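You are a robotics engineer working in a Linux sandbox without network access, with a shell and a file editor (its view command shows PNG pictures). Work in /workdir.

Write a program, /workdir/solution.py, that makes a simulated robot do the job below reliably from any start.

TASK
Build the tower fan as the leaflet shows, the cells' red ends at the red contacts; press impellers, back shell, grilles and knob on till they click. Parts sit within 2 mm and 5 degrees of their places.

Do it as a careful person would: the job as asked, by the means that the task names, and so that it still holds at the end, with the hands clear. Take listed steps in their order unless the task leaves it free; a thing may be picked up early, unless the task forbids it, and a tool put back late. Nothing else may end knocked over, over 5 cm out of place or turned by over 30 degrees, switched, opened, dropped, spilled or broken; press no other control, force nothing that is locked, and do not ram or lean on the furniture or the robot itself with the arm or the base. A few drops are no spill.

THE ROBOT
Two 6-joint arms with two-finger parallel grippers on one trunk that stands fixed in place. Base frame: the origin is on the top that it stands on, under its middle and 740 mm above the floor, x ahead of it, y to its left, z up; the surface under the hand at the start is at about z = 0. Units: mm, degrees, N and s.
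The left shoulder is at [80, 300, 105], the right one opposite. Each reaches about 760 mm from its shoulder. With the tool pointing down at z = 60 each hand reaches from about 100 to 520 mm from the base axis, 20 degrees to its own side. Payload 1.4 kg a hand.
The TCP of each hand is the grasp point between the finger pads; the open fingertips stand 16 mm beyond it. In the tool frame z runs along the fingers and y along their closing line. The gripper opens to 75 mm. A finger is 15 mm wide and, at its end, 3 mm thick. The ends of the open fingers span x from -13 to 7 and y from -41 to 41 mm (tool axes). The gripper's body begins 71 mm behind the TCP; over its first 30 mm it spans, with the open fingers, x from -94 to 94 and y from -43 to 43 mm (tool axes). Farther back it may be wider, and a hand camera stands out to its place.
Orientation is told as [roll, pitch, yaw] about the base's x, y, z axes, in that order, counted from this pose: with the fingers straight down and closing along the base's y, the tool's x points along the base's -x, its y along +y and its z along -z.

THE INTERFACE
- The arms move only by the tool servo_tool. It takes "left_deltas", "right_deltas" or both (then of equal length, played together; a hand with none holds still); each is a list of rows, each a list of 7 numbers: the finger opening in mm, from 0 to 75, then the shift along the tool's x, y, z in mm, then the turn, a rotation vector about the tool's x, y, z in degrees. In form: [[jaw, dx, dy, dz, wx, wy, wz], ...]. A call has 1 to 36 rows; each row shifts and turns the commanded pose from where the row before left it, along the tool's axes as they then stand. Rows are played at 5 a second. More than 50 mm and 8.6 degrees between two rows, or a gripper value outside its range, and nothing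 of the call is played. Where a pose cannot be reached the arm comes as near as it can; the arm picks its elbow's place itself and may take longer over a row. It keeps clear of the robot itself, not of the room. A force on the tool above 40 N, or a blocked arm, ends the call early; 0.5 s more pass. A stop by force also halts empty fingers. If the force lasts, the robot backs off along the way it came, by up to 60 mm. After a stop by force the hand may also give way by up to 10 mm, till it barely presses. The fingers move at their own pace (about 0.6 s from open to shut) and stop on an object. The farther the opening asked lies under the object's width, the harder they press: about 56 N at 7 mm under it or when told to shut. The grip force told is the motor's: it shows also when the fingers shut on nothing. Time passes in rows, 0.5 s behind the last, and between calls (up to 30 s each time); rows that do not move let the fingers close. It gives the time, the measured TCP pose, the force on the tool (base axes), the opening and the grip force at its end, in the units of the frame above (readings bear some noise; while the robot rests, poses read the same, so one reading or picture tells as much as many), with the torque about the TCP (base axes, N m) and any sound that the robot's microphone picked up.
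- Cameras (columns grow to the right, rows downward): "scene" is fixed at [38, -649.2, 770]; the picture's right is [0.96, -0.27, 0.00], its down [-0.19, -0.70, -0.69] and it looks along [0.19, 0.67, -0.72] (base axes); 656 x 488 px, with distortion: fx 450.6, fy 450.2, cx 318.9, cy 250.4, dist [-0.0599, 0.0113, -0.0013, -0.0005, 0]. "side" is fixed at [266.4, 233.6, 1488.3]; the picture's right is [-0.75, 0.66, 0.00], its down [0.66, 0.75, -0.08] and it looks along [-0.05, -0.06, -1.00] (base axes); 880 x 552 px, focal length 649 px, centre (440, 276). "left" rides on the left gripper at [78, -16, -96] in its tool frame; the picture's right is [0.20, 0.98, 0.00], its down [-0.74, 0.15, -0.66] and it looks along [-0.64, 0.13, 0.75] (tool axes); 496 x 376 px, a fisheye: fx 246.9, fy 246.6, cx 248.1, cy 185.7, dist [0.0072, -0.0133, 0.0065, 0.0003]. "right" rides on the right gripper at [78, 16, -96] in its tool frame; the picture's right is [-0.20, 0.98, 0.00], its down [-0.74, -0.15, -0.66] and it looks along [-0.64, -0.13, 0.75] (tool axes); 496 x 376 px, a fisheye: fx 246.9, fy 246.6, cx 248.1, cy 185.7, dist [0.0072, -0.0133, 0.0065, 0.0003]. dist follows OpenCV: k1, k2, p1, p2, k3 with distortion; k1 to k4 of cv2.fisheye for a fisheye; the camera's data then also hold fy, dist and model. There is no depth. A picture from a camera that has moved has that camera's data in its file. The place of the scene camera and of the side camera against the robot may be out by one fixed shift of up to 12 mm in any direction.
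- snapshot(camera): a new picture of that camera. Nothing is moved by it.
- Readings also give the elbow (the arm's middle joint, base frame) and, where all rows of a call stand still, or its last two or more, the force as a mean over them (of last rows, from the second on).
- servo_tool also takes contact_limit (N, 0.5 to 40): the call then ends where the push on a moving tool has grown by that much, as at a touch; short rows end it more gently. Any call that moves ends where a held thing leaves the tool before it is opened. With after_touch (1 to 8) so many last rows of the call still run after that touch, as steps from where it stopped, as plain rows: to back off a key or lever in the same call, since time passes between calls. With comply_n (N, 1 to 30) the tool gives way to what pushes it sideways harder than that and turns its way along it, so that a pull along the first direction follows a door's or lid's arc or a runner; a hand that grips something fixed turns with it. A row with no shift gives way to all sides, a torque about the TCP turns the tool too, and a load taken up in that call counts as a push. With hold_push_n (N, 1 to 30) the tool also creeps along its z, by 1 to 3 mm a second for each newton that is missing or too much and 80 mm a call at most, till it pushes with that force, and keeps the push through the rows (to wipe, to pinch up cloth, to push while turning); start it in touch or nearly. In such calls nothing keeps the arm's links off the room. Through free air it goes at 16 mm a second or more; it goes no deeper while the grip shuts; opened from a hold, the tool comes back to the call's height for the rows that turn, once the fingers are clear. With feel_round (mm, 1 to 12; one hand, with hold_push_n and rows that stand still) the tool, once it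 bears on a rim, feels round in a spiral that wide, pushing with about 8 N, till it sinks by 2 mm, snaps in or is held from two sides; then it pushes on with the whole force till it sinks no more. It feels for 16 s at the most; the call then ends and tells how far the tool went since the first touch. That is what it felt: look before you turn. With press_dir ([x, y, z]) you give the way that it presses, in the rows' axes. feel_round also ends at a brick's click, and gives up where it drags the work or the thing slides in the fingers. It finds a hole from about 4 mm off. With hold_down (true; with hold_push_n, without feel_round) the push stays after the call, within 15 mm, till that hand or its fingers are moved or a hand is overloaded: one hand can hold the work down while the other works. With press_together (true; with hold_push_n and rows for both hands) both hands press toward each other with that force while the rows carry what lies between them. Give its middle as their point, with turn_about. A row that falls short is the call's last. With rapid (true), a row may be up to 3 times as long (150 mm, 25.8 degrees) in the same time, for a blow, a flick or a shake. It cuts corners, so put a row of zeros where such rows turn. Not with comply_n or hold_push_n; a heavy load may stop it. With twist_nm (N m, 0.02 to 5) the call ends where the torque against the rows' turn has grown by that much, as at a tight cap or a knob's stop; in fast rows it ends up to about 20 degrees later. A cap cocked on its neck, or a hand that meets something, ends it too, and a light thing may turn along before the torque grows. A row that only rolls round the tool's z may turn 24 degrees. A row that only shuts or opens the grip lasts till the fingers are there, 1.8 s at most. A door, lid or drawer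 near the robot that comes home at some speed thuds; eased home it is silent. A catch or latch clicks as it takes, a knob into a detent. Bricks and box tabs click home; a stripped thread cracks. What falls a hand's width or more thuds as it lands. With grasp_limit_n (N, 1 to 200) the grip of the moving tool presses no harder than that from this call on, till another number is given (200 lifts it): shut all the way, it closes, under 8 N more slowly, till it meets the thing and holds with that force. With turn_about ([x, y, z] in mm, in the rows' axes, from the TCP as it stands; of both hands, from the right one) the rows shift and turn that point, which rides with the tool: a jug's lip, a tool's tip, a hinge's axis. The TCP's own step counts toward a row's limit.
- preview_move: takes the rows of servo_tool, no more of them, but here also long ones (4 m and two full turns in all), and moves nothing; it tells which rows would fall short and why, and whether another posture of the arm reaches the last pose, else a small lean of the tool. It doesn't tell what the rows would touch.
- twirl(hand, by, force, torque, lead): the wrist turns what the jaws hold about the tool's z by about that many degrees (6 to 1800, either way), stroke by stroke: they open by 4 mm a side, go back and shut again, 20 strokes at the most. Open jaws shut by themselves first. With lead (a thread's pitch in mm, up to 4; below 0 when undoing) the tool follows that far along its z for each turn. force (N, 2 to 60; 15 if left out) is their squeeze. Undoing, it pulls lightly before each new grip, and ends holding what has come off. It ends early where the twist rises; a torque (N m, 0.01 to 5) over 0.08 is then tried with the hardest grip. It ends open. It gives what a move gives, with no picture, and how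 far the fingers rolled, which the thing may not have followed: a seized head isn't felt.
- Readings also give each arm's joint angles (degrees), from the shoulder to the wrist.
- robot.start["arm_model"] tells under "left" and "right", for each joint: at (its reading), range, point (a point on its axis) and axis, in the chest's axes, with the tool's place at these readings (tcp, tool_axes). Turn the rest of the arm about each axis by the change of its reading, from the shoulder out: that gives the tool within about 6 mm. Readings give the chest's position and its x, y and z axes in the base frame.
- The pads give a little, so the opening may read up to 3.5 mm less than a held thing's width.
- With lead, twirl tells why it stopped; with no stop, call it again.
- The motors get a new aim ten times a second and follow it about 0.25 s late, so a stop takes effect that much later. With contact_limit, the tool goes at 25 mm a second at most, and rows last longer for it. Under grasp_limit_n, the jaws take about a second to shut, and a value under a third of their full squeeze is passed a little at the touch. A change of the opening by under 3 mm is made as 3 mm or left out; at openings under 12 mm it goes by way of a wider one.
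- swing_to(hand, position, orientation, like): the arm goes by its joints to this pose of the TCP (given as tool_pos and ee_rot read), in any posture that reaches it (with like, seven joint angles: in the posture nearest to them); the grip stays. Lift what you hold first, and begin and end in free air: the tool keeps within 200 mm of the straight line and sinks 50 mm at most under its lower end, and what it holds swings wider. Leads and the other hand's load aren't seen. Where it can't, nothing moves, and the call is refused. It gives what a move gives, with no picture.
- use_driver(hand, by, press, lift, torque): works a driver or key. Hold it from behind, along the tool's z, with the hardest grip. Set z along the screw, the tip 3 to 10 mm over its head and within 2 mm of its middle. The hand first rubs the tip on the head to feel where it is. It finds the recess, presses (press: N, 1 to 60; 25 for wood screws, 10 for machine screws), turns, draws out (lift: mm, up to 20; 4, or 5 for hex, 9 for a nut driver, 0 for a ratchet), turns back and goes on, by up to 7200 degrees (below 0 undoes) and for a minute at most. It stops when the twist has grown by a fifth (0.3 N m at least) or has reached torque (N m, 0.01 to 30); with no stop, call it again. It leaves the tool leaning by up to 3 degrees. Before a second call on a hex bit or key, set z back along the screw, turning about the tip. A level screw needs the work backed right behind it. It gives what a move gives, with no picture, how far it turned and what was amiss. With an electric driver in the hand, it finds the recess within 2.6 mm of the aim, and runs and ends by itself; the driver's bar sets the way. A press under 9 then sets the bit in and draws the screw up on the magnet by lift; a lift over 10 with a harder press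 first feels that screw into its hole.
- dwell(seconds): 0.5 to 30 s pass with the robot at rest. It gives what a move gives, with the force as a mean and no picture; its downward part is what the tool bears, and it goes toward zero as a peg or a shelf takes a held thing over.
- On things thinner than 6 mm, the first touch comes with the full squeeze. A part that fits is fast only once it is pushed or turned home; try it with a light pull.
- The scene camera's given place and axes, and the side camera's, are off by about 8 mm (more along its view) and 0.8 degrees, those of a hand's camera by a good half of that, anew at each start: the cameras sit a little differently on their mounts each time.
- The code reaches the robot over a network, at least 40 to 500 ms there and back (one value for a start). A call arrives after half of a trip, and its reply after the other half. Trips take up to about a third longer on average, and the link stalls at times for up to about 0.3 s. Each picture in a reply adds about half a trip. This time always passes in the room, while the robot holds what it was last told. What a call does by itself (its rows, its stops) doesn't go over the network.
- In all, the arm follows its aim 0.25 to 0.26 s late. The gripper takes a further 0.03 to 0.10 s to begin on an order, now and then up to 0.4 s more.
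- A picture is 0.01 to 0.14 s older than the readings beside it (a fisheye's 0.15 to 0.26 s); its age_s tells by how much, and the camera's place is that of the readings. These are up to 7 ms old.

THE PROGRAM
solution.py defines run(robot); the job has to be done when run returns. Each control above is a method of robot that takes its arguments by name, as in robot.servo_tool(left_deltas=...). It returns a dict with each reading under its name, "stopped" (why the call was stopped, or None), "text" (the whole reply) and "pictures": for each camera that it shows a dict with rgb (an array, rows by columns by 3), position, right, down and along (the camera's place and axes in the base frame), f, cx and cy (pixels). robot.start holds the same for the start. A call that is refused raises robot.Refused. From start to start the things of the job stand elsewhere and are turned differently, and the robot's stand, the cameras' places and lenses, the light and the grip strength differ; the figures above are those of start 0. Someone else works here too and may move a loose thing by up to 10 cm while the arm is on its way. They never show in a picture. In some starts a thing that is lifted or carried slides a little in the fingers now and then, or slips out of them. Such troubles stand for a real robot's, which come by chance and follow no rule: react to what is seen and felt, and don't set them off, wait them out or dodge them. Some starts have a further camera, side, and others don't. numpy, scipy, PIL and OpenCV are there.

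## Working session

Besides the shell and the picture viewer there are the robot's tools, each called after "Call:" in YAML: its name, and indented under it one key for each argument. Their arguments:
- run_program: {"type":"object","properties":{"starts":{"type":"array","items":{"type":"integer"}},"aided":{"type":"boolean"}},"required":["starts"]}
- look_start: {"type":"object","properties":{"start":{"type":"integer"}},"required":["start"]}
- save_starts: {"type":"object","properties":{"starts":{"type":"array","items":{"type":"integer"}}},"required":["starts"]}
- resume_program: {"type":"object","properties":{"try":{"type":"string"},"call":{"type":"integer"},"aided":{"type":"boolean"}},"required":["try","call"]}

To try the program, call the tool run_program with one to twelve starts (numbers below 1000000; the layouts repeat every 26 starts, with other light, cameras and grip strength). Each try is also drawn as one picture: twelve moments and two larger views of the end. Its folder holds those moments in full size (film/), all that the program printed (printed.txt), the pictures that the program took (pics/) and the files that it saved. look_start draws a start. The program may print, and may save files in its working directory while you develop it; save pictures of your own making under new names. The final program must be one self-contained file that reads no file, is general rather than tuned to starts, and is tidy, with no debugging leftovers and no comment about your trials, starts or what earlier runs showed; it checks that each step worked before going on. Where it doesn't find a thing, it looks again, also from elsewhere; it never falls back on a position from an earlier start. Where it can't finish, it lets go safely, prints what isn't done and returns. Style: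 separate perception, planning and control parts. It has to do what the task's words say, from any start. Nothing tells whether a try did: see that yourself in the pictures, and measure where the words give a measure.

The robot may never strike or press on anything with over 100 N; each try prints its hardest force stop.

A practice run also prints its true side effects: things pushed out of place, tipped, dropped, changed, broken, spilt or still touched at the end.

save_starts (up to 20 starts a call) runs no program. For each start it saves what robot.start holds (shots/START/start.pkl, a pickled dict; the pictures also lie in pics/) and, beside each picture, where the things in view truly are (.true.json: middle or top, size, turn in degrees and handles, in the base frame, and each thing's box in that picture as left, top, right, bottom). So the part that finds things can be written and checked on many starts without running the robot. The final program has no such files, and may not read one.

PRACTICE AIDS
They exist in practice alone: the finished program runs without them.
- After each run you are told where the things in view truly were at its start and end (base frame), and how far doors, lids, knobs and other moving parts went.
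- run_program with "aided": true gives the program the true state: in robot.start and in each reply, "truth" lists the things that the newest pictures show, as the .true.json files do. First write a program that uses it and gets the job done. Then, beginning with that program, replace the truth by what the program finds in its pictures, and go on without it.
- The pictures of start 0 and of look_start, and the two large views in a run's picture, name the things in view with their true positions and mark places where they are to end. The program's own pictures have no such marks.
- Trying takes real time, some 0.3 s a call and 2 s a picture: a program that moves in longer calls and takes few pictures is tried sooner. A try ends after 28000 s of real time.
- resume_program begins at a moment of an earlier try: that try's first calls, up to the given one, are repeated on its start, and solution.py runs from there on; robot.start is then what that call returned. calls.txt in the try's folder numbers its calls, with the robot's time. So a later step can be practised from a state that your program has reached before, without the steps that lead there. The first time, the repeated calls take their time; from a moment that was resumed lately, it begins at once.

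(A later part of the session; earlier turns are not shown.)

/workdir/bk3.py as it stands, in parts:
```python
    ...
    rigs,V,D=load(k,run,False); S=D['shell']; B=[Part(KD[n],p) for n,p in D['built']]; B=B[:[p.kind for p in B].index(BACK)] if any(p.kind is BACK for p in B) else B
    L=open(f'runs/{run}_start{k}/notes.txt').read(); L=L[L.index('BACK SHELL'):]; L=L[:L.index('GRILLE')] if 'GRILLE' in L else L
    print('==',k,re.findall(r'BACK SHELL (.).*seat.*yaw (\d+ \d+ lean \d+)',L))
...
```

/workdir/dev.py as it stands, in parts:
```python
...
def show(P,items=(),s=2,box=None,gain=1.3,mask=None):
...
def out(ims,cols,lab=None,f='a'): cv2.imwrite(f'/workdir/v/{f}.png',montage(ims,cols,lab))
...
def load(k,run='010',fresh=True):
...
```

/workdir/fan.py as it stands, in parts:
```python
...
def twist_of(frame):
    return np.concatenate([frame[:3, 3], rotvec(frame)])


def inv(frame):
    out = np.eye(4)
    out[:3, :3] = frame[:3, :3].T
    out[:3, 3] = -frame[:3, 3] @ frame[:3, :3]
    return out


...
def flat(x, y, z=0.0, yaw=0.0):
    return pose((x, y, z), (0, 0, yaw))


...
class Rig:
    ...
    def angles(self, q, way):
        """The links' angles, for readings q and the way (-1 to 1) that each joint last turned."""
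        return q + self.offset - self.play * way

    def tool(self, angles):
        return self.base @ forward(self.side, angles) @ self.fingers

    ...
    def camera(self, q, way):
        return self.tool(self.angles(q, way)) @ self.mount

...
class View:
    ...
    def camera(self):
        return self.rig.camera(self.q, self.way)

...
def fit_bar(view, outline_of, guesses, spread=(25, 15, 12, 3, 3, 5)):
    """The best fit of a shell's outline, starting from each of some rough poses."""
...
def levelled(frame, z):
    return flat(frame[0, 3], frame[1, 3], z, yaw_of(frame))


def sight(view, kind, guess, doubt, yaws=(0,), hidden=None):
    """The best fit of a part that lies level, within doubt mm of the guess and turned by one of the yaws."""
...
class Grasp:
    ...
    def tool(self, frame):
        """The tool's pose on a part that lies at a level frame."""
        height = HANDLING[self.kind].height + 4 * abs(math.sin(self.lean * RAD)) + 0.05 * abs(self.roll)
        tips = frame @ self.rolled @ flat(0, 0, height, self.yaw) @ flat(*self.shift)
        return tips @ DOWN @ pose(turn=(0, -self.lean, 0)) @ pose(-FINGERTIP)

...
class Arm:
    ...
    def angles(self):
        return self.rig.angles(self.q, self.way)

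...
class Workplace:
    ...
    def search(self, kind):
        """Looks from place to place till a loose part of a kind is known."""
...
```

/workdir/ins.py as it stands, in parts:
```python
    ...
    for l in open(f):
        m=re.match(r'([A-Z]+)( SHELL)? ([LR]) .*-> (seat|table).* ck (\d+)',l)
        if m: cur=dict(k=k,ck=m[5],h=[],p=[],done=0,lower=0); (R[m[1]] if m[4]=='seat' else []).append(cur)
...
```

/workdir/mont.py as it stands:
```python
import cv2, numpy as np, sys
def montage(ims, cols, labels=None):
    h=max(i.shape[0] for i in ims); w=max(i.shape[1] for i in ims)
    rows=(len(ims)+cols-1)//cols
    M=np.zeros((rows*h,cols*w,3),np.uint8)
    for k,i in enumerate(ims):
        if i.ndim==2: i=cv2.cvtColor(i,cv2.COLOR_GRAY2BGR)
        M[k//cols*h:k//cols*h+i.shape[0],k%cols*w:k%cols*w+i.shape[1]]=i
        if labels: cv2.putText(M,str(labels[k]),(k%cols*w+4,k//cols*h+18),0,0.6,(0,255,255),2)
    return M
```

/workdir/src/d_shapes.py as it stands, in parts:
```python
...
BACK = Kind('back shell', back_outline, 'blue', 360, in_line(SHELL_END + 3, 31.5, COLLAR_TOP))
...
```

```bash
cd /workdir && cat > t.py <<'E'
from dev import *
rigs,V,D=load(72,'025',False)
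T=[v for v in V if v.n>595 and v.tag=='take'][:2]
ims=[]
for v in T:
    g=flat(384,15,0,-90)
    fs=[]
    for x in (0,-62,62):
        f=sight(v,BACK,g@flat(x,0),18); fs.append(f); print(v.n,x,round(f.support,2),round(f.shown,2),f.matched,twist_of(v.camera@f.seen_at))
    ims+= [show(v.picture,[(fs[0].seen_at,BACK.outline)],1),show(v.picture,[(fs[1].seen_at,BACK.outline)],1)]
out(ims,2)
E
export OMP_NUM_THREADS=1; python3 t.py; cat src/d_shapes.py | sed -n 60,193p
```

```text
602 0 0.67 0.79 307 [384.05  15.28   1.17   0.07  -0.08 -90.21]
602 -62 0.98 0.67 416 [384.2   77.44   1.62   0.19   0.23 -90.22]
602 62 0.44 0.95 207 [383.88 -47.08   0.83   0.04  -0.18 -90.23]
605 0 0.67 0.81 363 [382.55  13.31   1.55  -0.16  -0.22 -90.49]
605 -62 0.95 0.72 527 [383.    75.45   1.77   0.05   0.04 -90.47]
605 62 0.48 0.78 203 [382.08 -49.     1.49  -0.11  -0.27 -90.5 ]
    return outline[~hidden]


def silhouette(eye, patches, spacing, tint):
    """The outer edge, as the eye sees it, of a small body that is made of flat patches."""
    ahead = patches.mean((0, 1)) - eye
    scale, right = 5 * norm(ahead), np.cross(ahead, (0.01, 0, 1))
    axes = np.array([right, np.cross(ahead, right), ahead])
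    axes /= norm(axes)[:, None]
    seen = (patches - eye) @ axes.T
    depth = np.zeros((260, 260), np.float32)
    for corners, far in zip(np.rint((seen[..., :2] / seen[..., 2:] * scale + 130) * 16), seen[..., 2].mean(1)):
        cv2.fillConvexPoly(depth, corners.astype(np.int32), float(far), shift=4)
    edge = max(cv2.findContours((depth > 0).astype(np.uint8), cv2.RETR_EXTERNAL, cv2.CHAIN_APPROX_NONE)[0], key=len)
    edge, before, after = (np.roll(edge[:, 0], shift, 0)[::max(1, round(3 * spacing))] for shift in (0, 4, -4))
    smooth = ((before - edge) * (after - edge)).sum(1) < -0.8 * norm(before - edge) * norm(after - edge)
    points = np.hstack([(edge - 130) / scale, np.ones((len(edge), 1))]) * depth[edge[:, 1], edge[:, 0], None]
    along = (after - before) / (norm(after - before)[:, None] + 1e-9)
    return edge_rows(points @ axes + eye, along @ axes[:2], tint)[smooth]


def shell_rim(z, spacing, tint):
    end, half = -SHELL_END, SHELL_HALF
    return np.vstack([polyline([(WELLS[2], half, z), (end + 3, half, z)], spacing, tint),
                      polyline([(end, half - 3, z), (end, 3 - half, z)], spacing, tint),
                      polyline([(end + 3, -half, z), (WELLS[2], -half, z)], spacing, tint),
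                      arc((WELLS[2], 0, z), half, spacing, tint, -90, 90)])


def front_outline(eye, spacing, wells=WELLS):
    end, half = SHELL_WALL - SHELL_END, SHELL_HALF - SHELL_WALL
    bay = polyline([(BAY_END, -half, 0), (end, -half, 0), (end, half, 0), (BAY_END, half, 0), (BAY_END, -half, 0)],
                   spacing * 1.5, BLUE)
    return np.vstack([shell_rim(0, spacing * 1.5, BLUE), bay] + [ring(-WELL_RADIUS, 0, spacing, BLUE, x) for x in wells])


def back_outline(eye, spacing, collars=WELLS):
    foot = shell_rim(0, spacing * 1.5, NAVY)
    facing = ((eye - foot[:, :3]) * foot[:, [4, 3, 5]] * (1, -1, 0)).sum(1) > 0.1 * norm(eye - foot[:, :3])
    outline = np.vstack([shell_rim(BACK_TOP, spacing * 1.5, BLUE), foot[facing],
                         ring(-4.8, BACK_TOP, spacing / 2, BLUE, BOARD_X)]
                        + [ring(-23.1, COLLAR_TOP, spacing, BLUE, x) for x in collars])
    for x in WELLS:
        outline = in_sight(outline, eye, COLLAR_TUBES, flat(x, 0))
    return outline


def motor_outline(eye, spacing):
    shoulder = [arc((0, 0, 27.5), 25.1, spacing, PALE, bearing(eye) + turn, bearing(eye) + turn + 65)
                for turn in (75, -140)]
    outline = np.vstack([ring(-19.2, 31.6, spacing, PALE), flanks(eye, 25.1, 0, 27.5, spacing, PALE)] + shoulder)
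    return in_sight(outline, eye, MOTOR_TUBES)


def duct_outline(eye, spacing):
    skirt = arc((0, 0, 2.95), 25.9, spacing * 1.5, MINT, bearing(eye) - 90, bearing(eye) + 90)
    return np.vstack([ring(-16.87, 25.2, spacing, MINT), ring(22.26, 25.2, spacing, MINT), skirt])


def grille_outline(eye, spacing):
    return np.vstack([ring(29.23, 11.2, spacing, PALE), ring(-26.2, 11.2, spacing * 1.5, PALE),
                      flanks(eye, 29.23, 0, 11.2, spacing * 1.5, PALE)])


def knob_outline(eye, spacing):
    return np.vstack([ring(11.07, 13.75, spacing / 1.5, PALE), flanks(eye, 11.07, 0, 13.75, spacing / 1.5, PALE)])


def impeller_patches():
    """A conical hub with a dome, and seven helical blades."""
    def surface(radius, angle, z):
        grid = np.stack(np.broadcast_arrays(radius * np.cos(angle * RAD), radius * np.sin(angle * RAD), z), -1)
        return np.stack([grid[:-1, :-1], grid[:-1, 1:], grid[1:, 1:], grid[1:, :-1]], 2).reshape(-1, 4, 3)

    hub = np.array([[14.45, 0], [8.7, 11.35], [7.5, 13.05], [4.35, 14.3], [0, 14.75]])
    rise = np.linspace(0, 1, 4)
    radius = 7.7 + np.array([[0], [0.5], [1]]) * (11.1 - 2.35 * rise)
    blades = [surface(radius, 360 / 7 * blade + 54.5 * (rise - 0.5) + face / radius / RAD, 12.9 * rise - 0.4)
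              for blade in range(7) for face in (-0.83, 0.83)]
    return np.vstack([surface(hub[:, :1], np.arange(0, 361, 22.5), hub[:, 1:])] + blades)


IMPELLER_PATCHES = impeller_patches()


def impeller_outline(eye, spacing):
    return silhouette(eye, IMPELLER_PATCHES, spacing, YELLOW)


CELL_AXIS = pose((0, 0, CELL_RADIUS), (0, -90, 0))      # its z points to the red end, which lies toward -x


def cell_outline(eye, spacing):
    eye = apply(inv(CELL_AXIS), eye)

    def hoop(z, far_side, way, tint):
        middle = bearing(eye) + 180 * far_side
        return arc((0, 0, z), CELL_RADIUS, spacing / 1.5, tint, middle - 65 * way, middle + 65 * way)

    ends = [hoop(z, eye[2] / z > 1, 1 if eye[2] > z else -1, tint) for z, tint in ((-32.1, LIME), (32.0, CRIMSON))]
    return placed(CELL_AXIS, np.vstack([flanks(eye, CELL_RADIUS, -30.5, 23.3, spacing, LIME, False),
                                        hoop(24.6, False, 1, CRIMSON)] + ends))


def board_outline(eye, spacing):
    edge = polyline([(-15, -23, 0.9), (15, -23, 0.9), (15, 23, 0.9), (-15, 23, 0.9), (-15, -23, 0.9)], spacing, LEAF)
    holes = [ring(-2.3, 0.9, spacing / 1.5, LEAF, 0, y) for y in (-17, 17)]
    return in_sight(np.vstack([edge] + holes), eye, BOARD_TUBES)


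@dataclass(frozen=True, eq=False)
class Kind:
    name: str
    outline: Callable
    colour: str
    period: float                                       # a turn by this angle leaves it the same; 0 if it is round
    bodies: list                                        # upright cylinders (x, y, radius, height) that fill it


def in_line(half_length, radius, height):
    return [(x, 0, radius, height) for x in np.linspace(radius - half_length, half_length - radius, 9)]


MOTOR = Kind('motor', motor_outline, 'pale', 0, [(0, 0, 25, 31.6)])
IMPELLER = Kind('impeller', impeller_outline, 'yellow', 360 / 7, [(0, 0, 18.7, 14.7)])
DUCT = Kind('duct', duct_outline, 'pale', 0, [(0, 0, 26, 3), (0, 0, 23.5, 25.5)])
CELL = Kind('cell', cell_outline, 'lime', 360, in_line(32.5, CELL_RADIUS, 18))
BOARD = Kind('board', board_outline, 'leaf', 180, [(0, -10, 17, 3), (0, 10, 17, 3), (0, 0, 8, 14), (0, 0, 3.5, 51)])
BACK = Kind('back shell', back_outline, 'blue', 360, in_line(SHELL_END + 3, 31.5, COLLAR_TOP))
GRILLE = Kind('grille', grille_outline, 'pale', 0, [(0, 0, 29.3, 11.8)])
KNOB = Kind('knob', knob_outline, 'pale', 0, [(0, 0, 11.2, 15)])
KIT = {MOTOR: 3, IMPELLER: 3, DUCT: 3, CELL: 2, BOARD: 1, BACK: 1, GRILLE: 3, KNOB: 1}
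```

View /workdir/v/a.png

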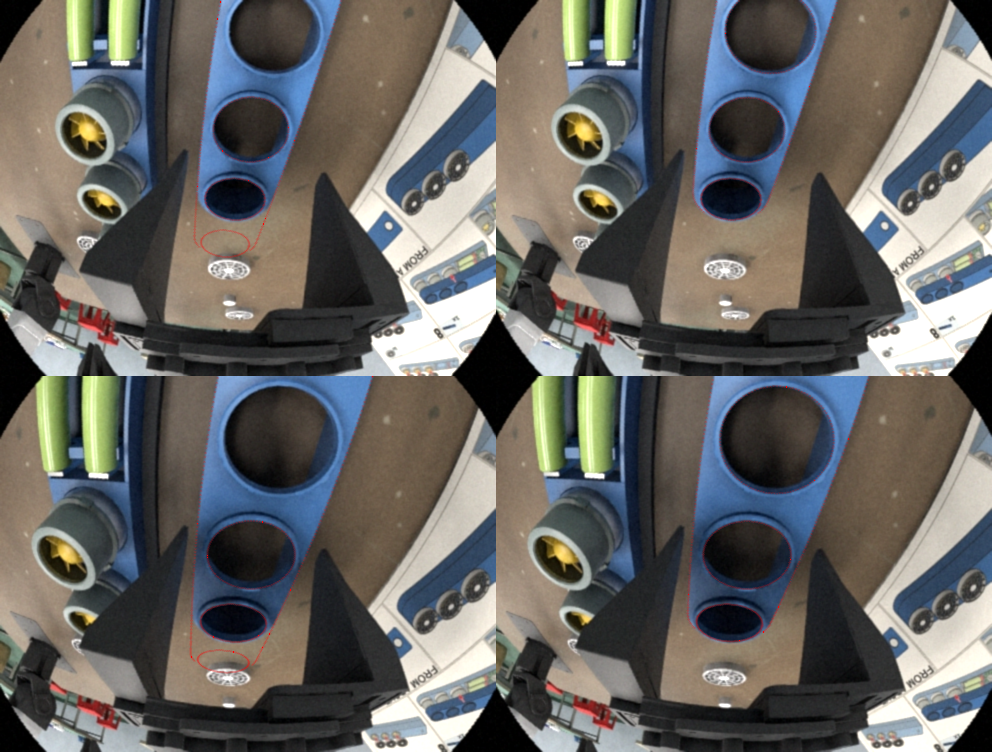

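```bash
cd /workdir && cat > t.py <<'E'
from dev import *
for run,ks in (('025',[52,53,59,61,66,67,68,69,73,74,75]),('023',[27,35,39,40,45,48,50,51])):
  for k in ks:
    rigs,V,D=load(k,run,False)
    L=open(f'runs/{run}_start{k}/notes.txt').read(); L=L[L.rindex('BACK SHELL'):]
    import re
    n=int(re.search(r'ck (\d+)',L).group(1))
    T=[v for v in V if v.n>n and v.tag=='take'][:3]
    v=T[2]; g=levelled(v.rig.tool(v.rig.angles(v.q,v.way))@v.load[1],0)
    s=''
    for v in T[:2]:
        for x in (0,-62,62):
            f=sight(v,BACK,g@flat(x,0),18); s+=' %.2f/%.2f'%(f.support,f.shown)
        f=fit_bar(v,BACK.outline,[g@flat(x,0) for x in (0,-62,62)],(18,18,3,1,1,3)); s+=' -> %.0f |'%(inv(g)@v.camera@f.seen_at)[0,3]
    print(k,s)
E
export OMP_NUM_THREADS=1; python3 t.py
```

```text
52  1.00/0.81 0.76/0.72 0.67/0.97 -> -1 | 0.91/0.76 0.70/0.72 0.78/0.68 -> -0 |
53  1.00/0.74 0.62/0.98 0.80/0.51 -> 0 | 0.98/0.74 0.72/0.83 0.78/0.52 -> -0 |
59  0.98/0.69 0.61/0.93 0.77/0.47 -> 0 | 0.97/0.68 0.76/0.75 0.78/0.47 -> 0 |
61  0.99/0.81 0.75/0.72 0.66/0.97 -> -1 | 0.96/0.81 0.75/0.72 0.74/0.82 -> -1 |
66  0.98/0.70 0.62/0.94 0.78/0.48 -> -1 | 0.93/0.72 0.69/0.81 0.78/0.51 -> -1 |
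67  0.98/0.80 0.76/0.69 0.64/0.96 -> -1 | 0.95/0.80 0.74/0.68 0.72/0.83 -> -0 |
68  1.00/0.80 0.77/0.69 0.70/0.90 -> -1 | 0.97/0.73 0.74/0.71 0.84/0.64 -> -1 |
69  0.99/0.78 0.81/0.64 0.66/0.92 -> -4 | 0.97/0.80 0.78/0.67 0.66/0.95 -> -1 |
73  0.98/0.80 0.76/0.70 0.70/0.96 -> 2 | 0.97/0.80 0.75/0.69 0.81/0.76 -> 0 |
74  0.96/0.80 0.75/0.71 0.65/0.96 -> -0 | 0.90/0.74 0.72/0.72 0.78/0.66 -> -0 |
75  0.94/0.74 0.59/0.95 0.76/0.51 -> -1 | 0.96/0.69 0.75/0.78 0.80/0.52 -> 0 |
27  1.00/0.74 0.67/0.93 0.80/0.51 -> 0 | 0.99/0.67 0.75/0.77 0.79/0.52 -> -1 |
35  1.00/0.79 0.80/0.67 0.67/0.92 -> 0 | 0.96/0.81 0.75/0.72 0.66/0.94 -> 1 |
39  0.99/0.80 0.77/0.69 0.72/0.88 -> -1 | 0.95/0.73 0.74/0.68 0.82/0.64 -> -1 |
40  0.99/0.67 0.61/0.91 0.77/0.45 -> -1 | 0.94/0.69 0.69/0.78 0.77/0.47 -> -1 |
45  1.00/0.68 0.63/0.92 0.69/0.45 -> -3 | 0.98/0.71 0.62/0.95 0.63/0.48 -> -2 |
48  1.00/0.79 0.80/0.65 0.65/0.94 -> -1 | 0.96/0.79 0.76/0.66 0.80/0.76 -> -1 |
50  1.00/0.82 0.75/0.73 0.73/0.89 -> 4 | 0.94/0.73 0.71/0.72 0.80/0.65 -> 4 |
51  1.00/0.81 0.75/0.72 0.65/0.97 -> -1 | 0.94/0.78 0.70/0.72 0.78/0.71 -> -1 |
```

```bash
cd /workdir && for k in 53 59; do grep -v swing_to runs/025_start$k/notes.txt | grep -B4 -A5 -E "get down|come down" | cut -c1-150; echo ======; done; grep -v swing_to runs/025_start68/notes.txt | grep -B5 -A6 "STOP" | cut -c1-330; echo =====;  grep -v swing_to runs/025_start73/notes.txt | grep -B4 -A6 "PREVIEW" | cut -c1-200
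```

```text
  DONE 0.96 1.00 [0.1 -0.2 1.1 0.0 -0.4 0.3] [0.2 0.1 7.6] z[42.0, 57.0] tilt 0 yaw 157.0
IMPELLER R [123.8 164.6 0.0] -> seat [123.5 0.0] yaw 345 180 lean 0 roll 0.00  ease 17 ck 262 t 408
  seen [122.3 164.4 -0.0] truth [1.8 -0.4 7.0] z[0.0, 15.0] tilt 0 yaw -2.0
  seen [122.2 164.7 -0.0] truth [1.7 -0.7 7.0] z[0.0, 15.0] tilt 0 yaw -2.0
PRINT Trying again: the right hand does not get down to its place.
IMPELLER L [122.2 164.7 0.0] -> seat [123.5 0.0] yaw 330 15 lean 16 roll 0.00  ease 13 ck 298 t 451
  seen [123.6 165.1 -0.1] truth [0.3 -0.3 7.0] z[0.0, 15.0] tilt 0 yaw -2.0
  seen [125.0 165.0 -0.2] truth [-0.8 0.5 7.0] z[0.0, 15.0] tilt 0 yaw -2.0
  lower 2 [0.8 -1.1 0.2] [-2.3 0.0 3.7]
   load 315 w 31.90 0.54 0.68 [-0.8 1.8 1.2 0.0 -0.1 -7.1]
======
  DONE 0.95 0.93 [0.3 -0.4 -0.5 0.1 1.2 0.1] [0.5 -1.1 9.1] z[21.0, 39.0] tilt 2 yaw -90.0
CELL L [585.9 73.2 0.0] -> table [164.0 128.0] yaw 180 180 lean -8 roll -20  ease 3 ck 628 t 899
  seen [587.2 73.1 -0.2] truth [1.1 -0.2 9.0] z[0.0, 17.0] tilt 0 yaw -94.0
  seen [589.0 72.8 -0.0] truth [1.0 -1.9 9.0] z[0.0, 17.0] tilt 0 yaw -94.0
PRINT Trying again: the left hand does not get down to its place.
CELL L [589.0 72.8 0.0] -> table [164.0 -80.0] yaw 0 0 lean 40 roll -20  ease -4 ck 657 t 941
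  seen [589.3 73.0 -0.2] truth [1.1 -2.3 9.0] z[0.0, 17.0] tilt 0 yaw -94.0
  seen [591.4 71.0 0.8] truth [-0.7 -4.4 9.0] z[0.0, 17.0] tilt 0 yaw -94.0
  lower 14 [0.0 0.6 0.9] [4.7 1.3 8.6]
   load 684 w 16.20 0.92 0.57 [-0.5 0.4 -1.1 -0.0 0.0 -0.5]
--
  DONE 0.96 1.00 [0.1 -0.1 -0.5 0.0 0.2 0.0] [-12.9 133.9 -59.0] z[0.0, 12.0] tilt 0 yaw -127.0
GRILLE R [169.7 -263.1 0.0] -> seat [61.5 0.0] yaw 345 180 lean 0 roll 0.00  ease 9 ck 877 t 1207
  seen [170.2 -261.6 0.4] truth [-1.2 -1.4 6.0] z[0.0, 12.0] tilt 0 yaw -127.0
  seen [172.7 -262.1 0.5] truth [-3.7 -0.9 6.0] z[0.0, 12.0] tilt 0 yaw -127.0
PRINT Trying again: the right hand has come down on something.
GRILLE R [548.4 -509.9 0.0] -> table [308.0 -464.0] yaw 345 330 lean 32 roll 0.00  ease 6 ck 901 t 1233
  seen [552.0 -511.6 3.9] truth [-4.0 1.6 6.0] z[0.0, 12.0] tilt 0 yaw -171.0
  seen [553.4 -512.2 3.9] truth [-5.4 2.2 6.0] z[0.0, 12.0] tilt 0 yaw -171.0
  lower 2 [0.8 -0.3 1.7] [0.7 0.2 2.1]
   load 914 w 57.00 0.89 0.80 [-3.7 0.5 -0.4 -0.6 -1.0 -0.0]
======
   load 524 w 16.20 1.00 0.64 [-0.0 -0.2 0.4 0.0 -0.3 -0.4]
   asm 0.91 370 [0.0 -0.7 0.1 0.4 -0.1 -0.0] 
   trim 1 [-0.6 0.0 0.3] [-0.2 0.2 -0.0]
   load 526 w 16.20 1.00 0.65 [0.0 -0.2 0.4 0.0 -0.3 -0.2]
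   asm 0.92 372 [-0.1 -0.7 -0.0 0.4 -0.0 0.0] 
  STOP 528 servo_tool {'stopped': None, 't': 763.2, 'left hand out of reach, approached as far as the arm can': "row 2 (row 2: the arm would meet the robot's body; short by 3.0 mm and 2.0 degrees)", "left joints allow a turn about the tool's z of": [80.0, 0.0]}
PRINT Trying again: the left arm was stopped: left hand out of reach, approached as far as the arm can.
   load 535 w 16.20 0.90 0.65 [0.1 -0.3 0.3 0.0 -0.3 -0.4]
  sink 5 h -0.82 5.61 [0.6 0.3 -0.8 0.2 -0.0 -0.2] [3.7 4.6 12.6]
CELL L [414.9 537.3 0.0] -> seat [-73.5 -15.5] yaw 0 0 lean 0 roll 0.00  ease -21 ck 547 t 787
  seen [415.4 536.8 0.0] truth [-0.3 -1.6 9.0] z[0.0, 17.0] tilt 0 yaw -49.0
  seen [414.6 536.3 -0.1] truth [-0.2 -0.6 9.0] z[0.0, 17.0] tilt 0 yaw -49.0
=====
  DONE 0.98 1.00 [0.3 0.1 1.0 -0.2 -0.1 2.3] [-2.9 1.2 7.6] z[42.0, 57.0] tilt 0 yaw 60.0
IMPELLER L [131.4 373.7 0.0] -> table [180.0 464.0] yaw 345 60 lean -16 roll 0.00 (5, 3) ease -10 ck 274 t 552
  seen [130.8 374.5 0.3] truth [2.3 -5.2 7.0] z[0.0, 15.0] tilt 0 yaw -46.0
  seen [130.4 374.3 0.6] truth [2.8 -5.4 7.0] z[0.0, 15.0] tilt 0 yaw -46.0
  PREVIEW 282 lower left hand would fall short: row 4 (row 4: the arm would meet the robot's body; short by 4.0 mm and 0.0 degrees; no clear posture reaches the last pose from here; it does with the t
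PRINT Trying again: the robot is in the way of its left arm.
IMPELLER L [130.4 374.3 0.0] -> table [180.0 464.0] yaw 45 105 lean -32 roll 0.00 (5, -3) ease -19 ck 285 t 582
  seen [130.5 374.6 0.2] truth [2.5 -5.5 7.0] z[0.0, 15.0] tilt 0 yaw -46.0
  seen [130.1 374.4 0.7] truth [2.9 -5.7 7.0] z[0.0, 15.0] tilt 0 yaw -46.0
  lower 2 [-1.3 -1.6 0.5] [-0.6 0.0 2.8]
   load 299 w 33.80 1.00 0.73 [0.3 0.5 0.9 0.1 0.1 0.8]
```

```bash
cd /workdir && cat src/k_plan.py; sed -n 120,240p src/l_grasp.py
```

```text
# ============================================================== planning: motions

def between(start, end, step=5.0):
    count = max(1, math.ceil(abs(end - start).max() / step))
    return [start + (end - start) * part / count for part in range(1, count + 1)]


def raised(tool, height):
    return pose((0, 0, height)) @ tool


def foot_of(rig):
    return ARM_BASE[:2] * (1, rig.side)


def leaning(rig, tool, lean):
    """The pose with the fingers leaning away from the arm's base."""
    away = tool[:2, 3] - foot_of(rig)
    out = tool.copy()
    out[:3, :3] = rot(np.array([away[1], -away[0], 0]) / norm(away) * lean) @ tool[:3, :3]
    return out


def reach(rig, tool, margin=3.0):
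    """Link angles for a pose of the tool, or None if they come too near the joints' ends."""
    angles = rig.solve(tool)
    return angles if angles is not None and joint_margin(angles - rig.offset) >= margin else None


def stance(rig, tool, margin=3.0):
    """Link angles that bring the TCP to its place, with the tool leaning outward no more than it must."""
    for lean in range(0, 66, 2):
        angles = reach(rig, leaning(rig, tool, lean), margin)
        if angles is not None:
            return angles
    return None


def straight(rig, start, end, step):
    """Link angles along a straight way between two poses of the tool."""
    twist = twist_of(inv(start) @ end)
    count = max(1, math.ceil(norm(twist[:3]) / step))
    path = [stance(rig, moved(start, twist * part / count), 1.5) for part in range(1, count + 1)]
    if any(angles is None for angles in path):
        raise Trouble('a straight move is out of reach')
    return path


def lifted(rig, angles, height):
    """The angles with the shoulder turned back till the TCP is at least so high."""
    angles = angles.copy()
    for _ in range(3):
        tool = rig.tool(angles)
        if tool[2, 3] > height - 1:
            break
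        angles[1] -= (height - tool[2, 3]) / max(norm(tool[:2, 3] - foot_of(rig)) - SHOULDER, 150) / RAD
    return angles


def balls(points, radius):
    """Rows (x, y, z, radius)."""
    points = np.array(points, float)
    return np.hstack([points, np.broadcast_to(radius, len(points))[:, None]])


def carried(frame, rows):
    return balls(apply(frame, rows[:, :3]), rows[:, 3])


MAST = balls(np.linspace((0, 0, 80), (-164, 0, 547), 16), 27)


@functools.lru_cache(64)
def hand_balls(side, jaw):
    """Balls that fill a hand, in the tool's frame; without the fingers if jaw is None."""
    rows = [balls([(x, y, z) for x in (-96, -46, 4) for y in (-42, 0, 42) for z in (-71, -125)], 0),
            balls([(85, -17 * side, -106), (-44, 0, -140)], (19, 33))]
    if jaw is not None:
        front = np.array([[5, 2, 17], [7, 4.3, 0], [7, 6.5, -14], [7, 15, -35], [7, 24, -58]])
        back = np.array([[-8, 1, 16], [-22, 2, 0], [-40, 5, -14], [-70, 14, -34], [-96, 22, -50]])
        corners = np.vstack([front, back, (front + back) / 2, back[3:] * (1, 0, 1)])
        rows += [balls(finger(corners, jaw, way), 0) for way in (-1, 1)]
    return np.vstack(rows)


def load_balls(kind, held):
    """Points round the underside of a held part, in the tool's frame."""
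    rims = np.vstack([ring(radius, 0, 1.05 * radius, ANY, x, y)[:, :3] for x, y, radius, _ in kind.bodies])
    return balls(apply(held, rims), 0)


def link_balls(side, q):
    """Balls that fill the upper arm, those that fill the rest up to the wrist, and the tool's pose."""
    (_, shoulder, elbow, knuckle, wrist, _), axes, tool = chain(side, q)
    crest = elbow + 0.24 * (knuckle - elbow) @ rot(76 * axes[1])
    return (balls(np.linspace(shoulder, elbow, 6), (53, 45, 45, 45, 45, 50)),
            balls([*np.linspace(crest, knuckle, 5), wrist, wrist + 62 * side * axes[4]], (42, 36, 36, 36, 42, 35, 40)), tool)


def gap_to_posts(rows, posts):
    aside = norm(rows[:, None, :2] - posts[:, :2]) - posts[:, 2]
    return (corner_distance(aside, rows[:, 2:3] - posts[:, 3]) - rows[:, 3:]).min(initial=99)


def gap_to_balls(rows, others):
    return (norm(rows[:, None, :3] - others[:, :3]) - rows[:, 3:] - others[:, 3]).min()


FOLDED = np.array([-12.0, 112, 80])                     # shoulder, elbow and wrist with the hand drawn in
TRAVEL_HEIGHT = 58.0                                    # over the tallest loose part


def parking(world, side):
    """Joint readings with the arm folded, and swung outward as far as there is room, and the balls that fill it."""
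    for swing in range(-60, 1, 10):
        q = np.array([swing, *FOLDED, 90, 0])
        *links, tool = link_balls(side, q)
        rows = np.vstack([*links, carried(tool, hand_balls(side, 75))])
        if (world.headroom(rows[:, :3]) - rows[:, 3]).min() > 40:
            break
    return q, rows


class Space:
    """The room that an arm has while the other one is parked."""

    def __init__(self, world, rig, without=None):
        self.world, self.rig = world, rig
        self.posts = world.posts(without)
        self.robot = np.vstack([MAST, parking(world, -rig.side)[1]])

    def from_robot(self, rows, upper, rest):
        return min(gap_to_balls(rows, upper), gap_to_posts(rows, FIXTURES), gap_to_balls(np.vstack([rows, rest]), self.robot))

    def room(self, angles, hand):
        """How far the arm stays from anything, with the balls hand in its tool's frame; below 0 if it is inside.

        The robot keeps clear of itself by its readings, so its own parts have to be clear by those as well.
        """
        rig = self.rig
        *links, tool = link_balls(rig.side, angles - rig.offset)
        as_read = self.from_robot(carried(tool, hand), *links)
        *links, tool = link_balls(rig.side, angles)
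        own = min(as_read, self.from_robot(carried(tool, hand), *links))
        rows = np.vstack([carried(rig.base @ tool @ rig.fingers, hand), carried(rig.base, np.vstack(links)[2:])])
        near = self.posts[norm(self.posts[:, :2] - tool[:2, 3]) < 230]
        return min(own - 3, gap_to_posts(rows[rows[:, 2] < 110], near), (self.world.headroom(rows[:, :3]) - rows[:, 3]).min() - 6)


def routes(space, start, goal, hand, step):
    """Paths of link angles, a step apart, from start to goal that keep the arm, with the balls hand, clear of things."""
    def room(path):
        return min(space.room(angles, hand) for angles in path)

    def drawn_in(angles, share):
        return np.concatenate([angles[:1], angles[1:4] + share * (FOLDED - angles[1:4]), angles[4:]])

    enough, tight = min(16, room([start]) - 1, room([goal]) - 1), []
    for share, extra in itertools.product((0, 0.4, 0.8), (0, 25, 50, 80)):
        height = TRAVEL_HEIGHT + hand[:, 2].max() + extra
        corners = [lifted(space.rig, drawn_in(angles, share), height) for angles in (start, goal)]
        path = [lifted(space.rig, angles, height) for angles in between(*corners, step)]
        path = between(start, corners[0], step) + path + between(corners[1], goal, 0.75 * step)
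        lack = enough - room(path)
        if lack <= 0:
            yield path
        else:
            tight.append((lack, path))
    yield from (path for _, path in sorted(tight, key=lambda found: found[0])[:2])


def shell_views(world, rig):
    """Link angles for a few close views of the front shell, from different sides."""
    along = np.clip(apply(inv(world.shell), (*foot_of(rig), 0))[0], -100, 100)
    for spin, shift, height in ((70, 60, 115), (20, 0, 100), (-40, 60, 105), (-85, 0, 100)):
        away = apply(world.shell, (along + shift * rig.side, 0, 0))[:2] - foot_of(rig)
        place = foot_of(rig) + away * min(1, 440 / norm(away))
        yield stance(rig, flat(*place, height, bearing(away) + spin * rig.side) @ DOWN)


def best_view(world, rigs):
    """The rig and link angles for the view that shows most of what is in doubt."""
    places, best = MAP[::2, ::2], (-1, None, None)
    weak = sum(norm(MAP - part.pose[:3, 3]) < 50 for part in world.loose if part.merit < 0.45)
    doubt = (world.doubt * (1 + 10 * weak))[::2, ::2] * (world.inside(places) > 10)
    doubt *= norm(places[..., None, :2] - FIXTURES[:, :2]).min(2) > 55
    for rig in rigs:
        space, picture = Space(world, rig), next(view.picture for view in reversed(world.views) if view.rig is rig)
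        for heading, away, spin in itertools.product(range(-120, 121, 20), (200, 300, 400, 500), (-100, -50, 0, 50, 100)):
            angles = stance(rig, flat(*foot_of(rig), 125, heading) @ flat(away, 0, 0, spin) @ DOWN, 6)
            if angles is not None and space.room(angles, hand_balls(rig.side, 0)) > 25:
                tool = rig.tool(angles)
                gain = (doubt * in_view(picture, tool @ rig.mount, places)).sum() * (world.blame(rig, tool) < 0.5)
                best = max(best, (gain, rig, angles), key=lambda found: found[0])
    return best[1:]


def rated_on_table(space, grasp, frame):
    return rated(space, grasp, grasp.tool(frame), APPROACH, HOVER, hand_balls(grasp.rig.side, grasp.opening))


def table_grasps(world, rigs, part, frame, leans, off_middle=False):
    """The ways to take a part from a frame on the table, or to put it there.

    A cell on the bare table may also be held with the hand rolled round it, or by its ends.
    """
    found = []
    for rig in (rig for rig in rigs if norm(frame[:2, 3] - foot_of(rig)) < 720):
        space, grasps = Space(world, rig, part), all_grasps(rig, part.kind, leans)
        if part.kind is CELL and frame[2, 3] == 0:
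            grasps += ([replace(grasp, roll=roll) for grasp in grasps for roll in (-20, -10, 10, 20)]
                       + [replace(grasp, yaw=grasp.yaw + 90) for grasp in grasps])
        if off_middle and frame[2, 3] == 0:
            grasps += [shifted for grasp in grasps if not grasp.roll for shifted in grasp.off_middle()]
        found += [rated_on_table(space, grasp, frame) for grasp in grasps]
    return list(filter(None, found))


def seat_grasps(world, rigs, kind, seat):
    """The ways to hold a part while it is built in. The fingers have most room at the shell's sides."""
    found, rise = [], HANDLING[kind].clear + 4
    for rig in rigs:
        space = Space(world, rig)
        for grasp in all_grasps(rig, kind, SEAT_LEANS):
            off_line = abs(wrap(grasp.yaw, 180))
            if off_line <= (30 if kind is GRILLE else 90):
                grasp = rated(space, grasp, grasp.tool(world.shell @ seat), rise, rise + 8, hand_balls(rig.side, None))
                found += [replace(grasp, ease=grasp.ease - 0.06 * off_line)] if grasp else []
    return found


def free_seats(world, kind):
    seats = [flat(x, y, HANDLING[kind].seat) for x, y in SEATS[kind]]
    return [seat for seat in seats
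            if not any(part.kind is kind and norm((part.pose - seat)[:2, 3]) < 10 for part in world.built)]


def best_of(plans):
    return max(filter(None, plans), key=lambda plan: plan.ease, default=None)


def jointly(*eases):
    return 0.8 * min(eases) + 0.2 * max(eases)


def pair_up(part, takes, puts, frame, seated):
    """The best plan from a way to take a part and a way to put it that hold it alike, or None."""
    period = part.kind.period if HANDLING[part.kind].across else 15
    return best_of(Plan(jointly(take.ease, put.ease), part, take, put, frame, seated) for take in takes for put in puts
                   if take.rig is put.rig and take.lean == put.lean and wrap(take.yaw - put.yaw, period) == 0)


def free_places(world, part):
    """Level frames on the bare table where a part would have room."""
    posts, bare = np.vstack([world.posts(part), FIXTURES]), distance_from(~world.table)
    frames = []
    for yaw in range(0, round(part.kind.period), 15) if HANDLING[part.kind].across else [0]:
        spots = MAP[::2, ::2][(bare[::2, ::2] > 24) & (abs(MAP[::2, ::2] - (300, 0, 0)) < (185, 480, 1)).all(2)]
        bodies = np.array(bodies_at(part.kind.bodies, flat(0, 0, 0, yaw)))
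        middles = spots[:, None, :2] + bodies[:, :2]
        gaps = (norm(middles[:, :, None] - posts[:, :2]) - posts[:, 2]).min(2) - bodies[:, 2]
        edges = bare[map_index(middles)] - bodies[:, 2]
        rooms = np.minimum(gaps.min(1), edges.min(1) + 12)
        frames += [(min(room, 35), flat(*spot, yaw)) for spot, room in zip(spots, rooms) if room > 16]
    return frames


def plan_detour(world, rigs, part, seat, puts):
    """A plan to put a part down at a place from where an arm can build it in, or None."""
    def best_few(grasps):
        top = max((grasp.ease for grasp in grasps), default=0)
        return [grasp for grasp in grasps if grasp.ease > top - 8]

    def promise(place):
        room, frame = place
        first, second = (min(norm(frame[:2, 3] - foot_of(rig)) for rig in arms) for arms in (takers, builders))
        return room - 0.25 * max(0, first - 400) - 0.25 * max(0, second - 350) - 0.2 * max(0, 200 - min(first, second))

    takes = best_few(table_grasps(world, rigs, part, grasp_frame(part.kind, part.pose), TABLE_LEANS, True))
    puts = best_few(puts)
    if not takes or not puts:
        return None
    takers, builders = ({grasp.rig for grasp in grasps} for grasps in (takes, puts))
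    tried, plans = [], []
    for _, frame in sorted(free_places(world, part), key=promise, reverse=True):
        if any(norm(frame[:2, 3] - other[:2, 3]) + abs(wrap(yaw_of(frame) - yaw_of(other))) < 40 for other in tried):
            continue
        tried.append(frame)
        there = table_grasps(world, rigs, part, frame, {grasp.lean for grasp in takes + puts})
        first, second = pair_up(part, takes, there, frame, False), pair_up(part, there, puts, seat, True)
        if first and second:
            plans.append(replace(first, ease=min(first.ease, second.ease) - 5))
        if len(plans) >= 5 or len(tried) >= 150:
            break
    return best_of(plans)


def plan_next(world, rigs, kind):
    """A plan that brings a loose part of a kind nearer to a free seat, or None.

    The parts are shared out among the seats so that as few as can be need a detour.
    """
    parts, seats = world.of_kind(kind), free_seats(world, kind)
    takes = [table_grasps(world, rigs, part, grasp_frame(kind, part.pose), SEAT_LEANS) for part in parts]
    puts = [seat_grasps(world, rigs, kind, seat) for seat in seats]
    direct = {(p, s): pair_up(parts[p], takes[p], puts[s], seats[s], True)
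              for p in range(len(parts)) for s in range(len(seats))}
    easy = {pair: plan for pair, plan in direct.items() if plan and plan.ease > EASY}
    shares = [[easy[p, s] for s, p in enumerate(order) if (p, s) in easy]
              for order in itertools.permutations(range(max(len(parts), len(seats))), len(seats))]
    share = max(shares, key=lambda plans: sum(10 + plan.ease for plan in plans))
    if share:
        return share[0]
    return best_of([*direct.values()] + [plan_detour(world, rigs, part, seats[0], puts[0]) for part in parts])
```

```bash
cd /workdir && cat src/b_kin.py src/f_rig.py; sed -n 1,30p src/d_shapes.py
```

```text
# ===================================================================== kinematics

DOWN = np.diag([-1.0, 1.0, -1.0, 1.0])                  # the tool with its fingers straight down
ARM_BASE = np.array([60.0, 300.0, 105.0])               # of the left arm; the right one is its mirror image
SHOULDER, UPPER_ARM, FOREARM, FOREARM_BEND, WRIST = 20.0, 264.0, 252.24, 103.76, 74.0
TCP_FROM_WRIST = np.array([44.0, 0.0, 166.3])
JOINT_LOW = np.array([-148.0, -88, 36, -88, 2, -118])   # the elbow is kept from stretching out
JOINT_HIGH = np.array([173.0, 118, 175, 88, 178, 118])


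def chain(side, q):
    """A point on each joint's axis, the axes, and the tool's pose."""
    swing = rot((0, 0, -side * q[0]))
    ahead, across, up = swing.T
    lean, rise = q[1] * RAD, (FOREARM_BEND - q[1] - q[2]) * RAD
    base = ARM_BASE * (1, side, 1)
    shoulder = base + SHOULDER * ahead
    elbow = shoulder + UPPER_ARM * (math.sin(lean) * ahead + math.cos(lean) * up)
    knuckle = elbow + FOREARM * (math.cos(rise) * ahead + math.sin(rise) * up)
    pitched = swing @ rot((0, q[1] + q[2] + q[3] - 180, 0))
    wrist = knuckle - WRIST * pitched[:, 2]
    tool = np.eye(4)
    tool[:3, :3] = pitched @ rot((side * (q[4] - 90), 0, 0)) @ rot((0, 0, side * q[5])) @ DOWN[:3, :3]
    tool[:3, 3] = wrist + tool[:3, :3] @ TCP_FROM_WRIST
    points = np.array([base, shoulder, elbow, knuckle, wrist, wrist])
    axes = np.array([-side * up, across, across, across, side * pitched[:, 0], -side * tool[:3, 2]])
    return points, axes, tool


def forward(side, q):
    return chain(side, q)[2]


def jacobian(side, q, at):
    """Shift of the point `at` and turn of the tool, in base axes, for a degree of each joint."""
    points, axes, _ = chain(side, q)
    return np.vstack([np.cross(axes, at - points).T * RAD, axes.T])


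def inverse(side, tool):
    """The joint angles for a pose of the tool, or None beyond the arm's length."""
    wrist = tool[:3, 3] - tool[:3, :3] @ TCP_FROM_WRIST - ARM_BASE * (1, side, 1)
    heading = math.atan2(wrist[1], wrist[0]) / RAD
    m = rot((0, 0, -heading)) @ tool[:3, :3] @ DOWN[:3, :3]
    pitch, roll, spin = math.atan2(m[0, 2], m[2, 2]), -math.asin(m[1, 2]), math.atan2(m[1, 0], m[1, 1])
    out = math.hypot(wrist[0], wrist[1]) - SHOULDER + WRIST * math.sin(pitch)
    up = wrist[2] + WRIST * math.cos(pitch)
    span = math.hypot(out, up)
    if not 30 < span < UPPER_ARM + FOREARM - 6:
        return None
    lean = math.atan2(out, up) - math.acos((UPPER_ARM ** 2 + span ** 2 - FOREARM ** 2) / (2 * UPPER_ARM * span))
    rise = math.atan2(up - UPPER_ARM * math.cos(lean), out - UPPER_ARM * math.sin(lean))
    return np.array([-side * heading, lean / RAD, FOREARM_BEND - (lean + rise) / RAD,
                     180 - FOREARM_BEND + (pitch + rise) / RAD, 90 + side * roll / RAD, side * spin / RAD])


def joint_margin(q):
    return -99.0 if q is None else min((q - JOINT_LOW).min(), (JOINT_HIGH - q).min())


def read_tool(reply, hand):
    roll, pitch, yaw = reply[hand + '_ee_rot']
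    return flat(*reply[hand + '_tool_pos'], yaw) @ pose(turn=(0, pitch, 0)) @ pose(turn=(roll, 0, 0)) @ DOWN


def read_joints(reply, hand):
    """The joint readings, made finer by the reading of the tool's pose."""
    q = np.delete(np.array(reply[hand + '_joint angles'], float), 2)
    told, model = read_tool(reply, hand), forward(SIDES[hand], q)
    weight = np.repeat([10.0, 25.0], 3)
    miss = np.concatenate([told[:3, 3] - model[:3, 3], rotvec(told @ inv(model))]) * weight
    slope = jacobian(SIDES[hand], q, model[:3, 3]) * weight[:, None]
    return q + np.linalg.solve(slope.T @ slope + np.eye(6) * 800, slope.T @ miss)


# ======================================================= perception: self-calibration

class Rig:
    """Turns an arm's readings into true poses of its tool and camera.

    Its unknowns are, six each: the joints' offsets, their play, and small errors in the poses of the arm's base,
    of the fingers on the wrist, and of the camera on the tool.
    """
    EXPECTED = np.array([0, 0.7, 0, 0, 0, 0] + [0.15, 0.05, 0.02, 0.06, 0.12, 0.09] + [0, 0, -2, 0, -0.9, 0]
                        + [1, 0.4, -2.9, 0, 0, 0] + [0] * 6)
    SPREAD = np.array([1, 1, 1, 3, 3, 3] + [0.03] * 6 + [15, 15, 6, 0.3, 0.3, 0.2] + [1, 1, 1.5, 0.3, 0.3, 0.1] + [4] * 6)

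    def __init__(self, side, home):
        """The readings of the TCP's place are nearly true at the joint angles home."""
        self.side = side
        self.values = self.EXPECTED.copy()
        self.seen_mount = flat(78, -16 * side, -96, 90 - 11.6 * side) @ pose(turn=(-41, 0, 0))
        self.adjust(0)
        at_home = adjoint(inv(forward(side, home)))[:3] @ self.camera_slope(home, np.zeros(6))
        at_home[:, 24:] = 0
        self.prior = np.diag(1 / self.SPREAD ** 2) + at_home.T @ at_home / 1.5 ** 2

    def learn_mount(self, pictures):
        self.seen_mount, self.prior[24:, 24:] = fit_mount(pictures, self.seen_mount)
        self.adjust(0)

    def adjust(self, change):
        self.values = self.values + change
        self.offset, self.play = self.values[:6], self.values[6:12]
        foot = pose(ARM_BASE * (1, self.side, 1))
        self.base = moved(foot, self.values[12:18]) @ inv(foot)
        self.fingers = moved(np.eye(4), self.values[18:24])
        self.mount = moved(self.seen_mount, self.values[24:])

    def angles(self, q, way):
        """The links' angles, for readings q and the way (-1 to 1) that each joint last turned."""
        return q + self.offset - self.play * way

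    def tool(self, angles):
        return self.base @ forward(self.side, angles) @ self.fingers

    def solve(self, tool):
        return inverse(self.side, inv(self.base) @ tool @ inv(self.fingers))

    def camera(self, q, way):
        return self.tool(self.angles(q, way)) @ self.mount

    def camera_slope(self, q, way):
        """The camera's twist, in the base frame, for a unit of each unknown."""
        angles = self.angles(q, way)
        joints, tool = jacobian(self.side, angles, np.zeros(3)), self.tool(angles)
        return np.hstack([joints, -joints * way, adjoint(pose(ARM_BASE * (1, self.side, 1))), adjoint(tool),
                          adjoint(tool @ self.mount)])


def calibrate(rigs, places, sightings, rounds):
    """Adjusts the rigs, and the level poses of the things in places, to the sightings (view, thing, fit)."""
    size = len(Rig.SPREAD)
    first = {rig: size * n for n, rig in enumerate(rigs)}
    first.update({thing: size * len(rigs) + 3 * n for n, thing in enumerate(places)})
    total = size * len(rigs) + 3 * len(places)
    floor = np.diag(np.square([0.25] * 3 + [0.12] * 3))
    for count in range(rounds):
        information, pull = np.eye(total) * 1e-3, np.zeros(total)
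        for rig in rigs:
            own = slice(first[rig], first[rig] + size)
            information[own, own] = rig.prior
            pull[own] = rig.prior @ (Rig.EXPECTED - rig.values)
        slopes = {view: (view.camera, view.rig.camera_slope(view.q, view.way)) for view in {s[0] for s in sightings}}
        for view, thing, fit in sightings:
            camera, slope = slopes[view]
            seen = camera @ fit.seen_at
            miss = twist_of(inv(seen) @ places[thing])
            slope = np.hstack([adjoint(inv(seen)) @ slope, -np.eye(6)[:, [0, 1, 5]]])
            weight = np.linalg.solve(np.eye(6) + fit.information @ floor, fit.information)
            weight /= 1 + miss @ weight @ miss / (12 * 8.0 ** max(0, rounds - count - 2))
            own = np.r_[first[view.rig]:first[view.rig] + size, first[thing]:first[thing] + 3]
            information[np.ix_(own, own)] += slope.T @ weight @ slope
            pull[own] += slope.T @ weight @ miss
        change = np.linalg.solve(information, pull)
        for rig in rigs:
            rig.adjust(change[first[rig]:first[rig] + size])
        for thing in places:
            x, y, yaw = change[first[thing]:first[thing] + 3]
            places[thing] = places[thing] @ flat(x, y, 0, yaw)


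class View:
    """A picture, with the readings of the arm that took it."""

    def __init__(self, picture, rig, q, way):
        self.picture, self.rig, self.q, self.way = picture, rig, q, way

    @property
    def camera(self):
        return self.rig.camera(self.q, self.way)

    def on_level(self, pixels, z):
        """The points at the height z that show at these pixels."""
        camera = self.camera
        rays = self.picture.rays(pixels) @ camera[:3, :3].T
        return camera[:3, 3] + rays * ((z - camera[2, 3]) / np.minimum(rays[..., 2:], -0.05))


# ================================================== perception: shapes of the parts
#
# A part's frame lies in the middle of its underside, with z up. The front shell's lies in its top face, with x
# toward the round end. Each outline function takes the camera's place in that frame and a spacing of the points.
# A tube (inner radius, outer radius, low, high) is an upright solid that may hide edges.

SHELL_TOP = 25.0                                        # height of the front shell's top face above the table
SHELL_END, SHELL_HALF, SHELL_WALL = 153.55, 30.15, 2.75
WELLS, WELL_RADIUS, BAY_END = (-0.5, 61.5, 123.5), 25.55, -31.0
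BOARD_X = -131.5
COLLAR_FOOT, BACK_TOP, COLLAR_TOP = 33.0, 37.4, 42.2
CELL_RADIUS = 9.0
YELLOW, LIME, LEAF, NAVY = (0.5, 0.5, -1), (0, 1, -0.4), (-1, 1, 0), (-0.7, 0, 0.7)
PALE, MINT, CRIMSON = (0, 0.3, 0.7), (-0.4, 0.7, 0.5), (0.7, -0.7, 0)

MOTOR_TUBES = [(19.2, 25.1, 0, 27.5), (19.2, 21.3, 27.5, 31.6), (-1, 12, 0, 24)]
DUCT_TUBES = [(21.5, 25.9, 0, 3), (18, 23.4, 3, 14), (16.9, 22.3, 14, 25.2)]
COLLAR_TUBES = [(23.1, 26.5, BACK_TOP, COLLAR_TOP)]
BOARD_TUBES = [(-1, 9, 1, 14), (-1, 4.5, 14, 51)]


def ring(radius, z, spacing, tint, x=0.0, y=0.0):
    """A level circle, with the tint inside it or, for a radius below 0, outside."""
    return arc((x, y, z), abs(radius), spacing, tint, 0, math.copysign(360, radius))


def bearing(point):
    return math.atan2(point[1], point[0]) / RAD
```

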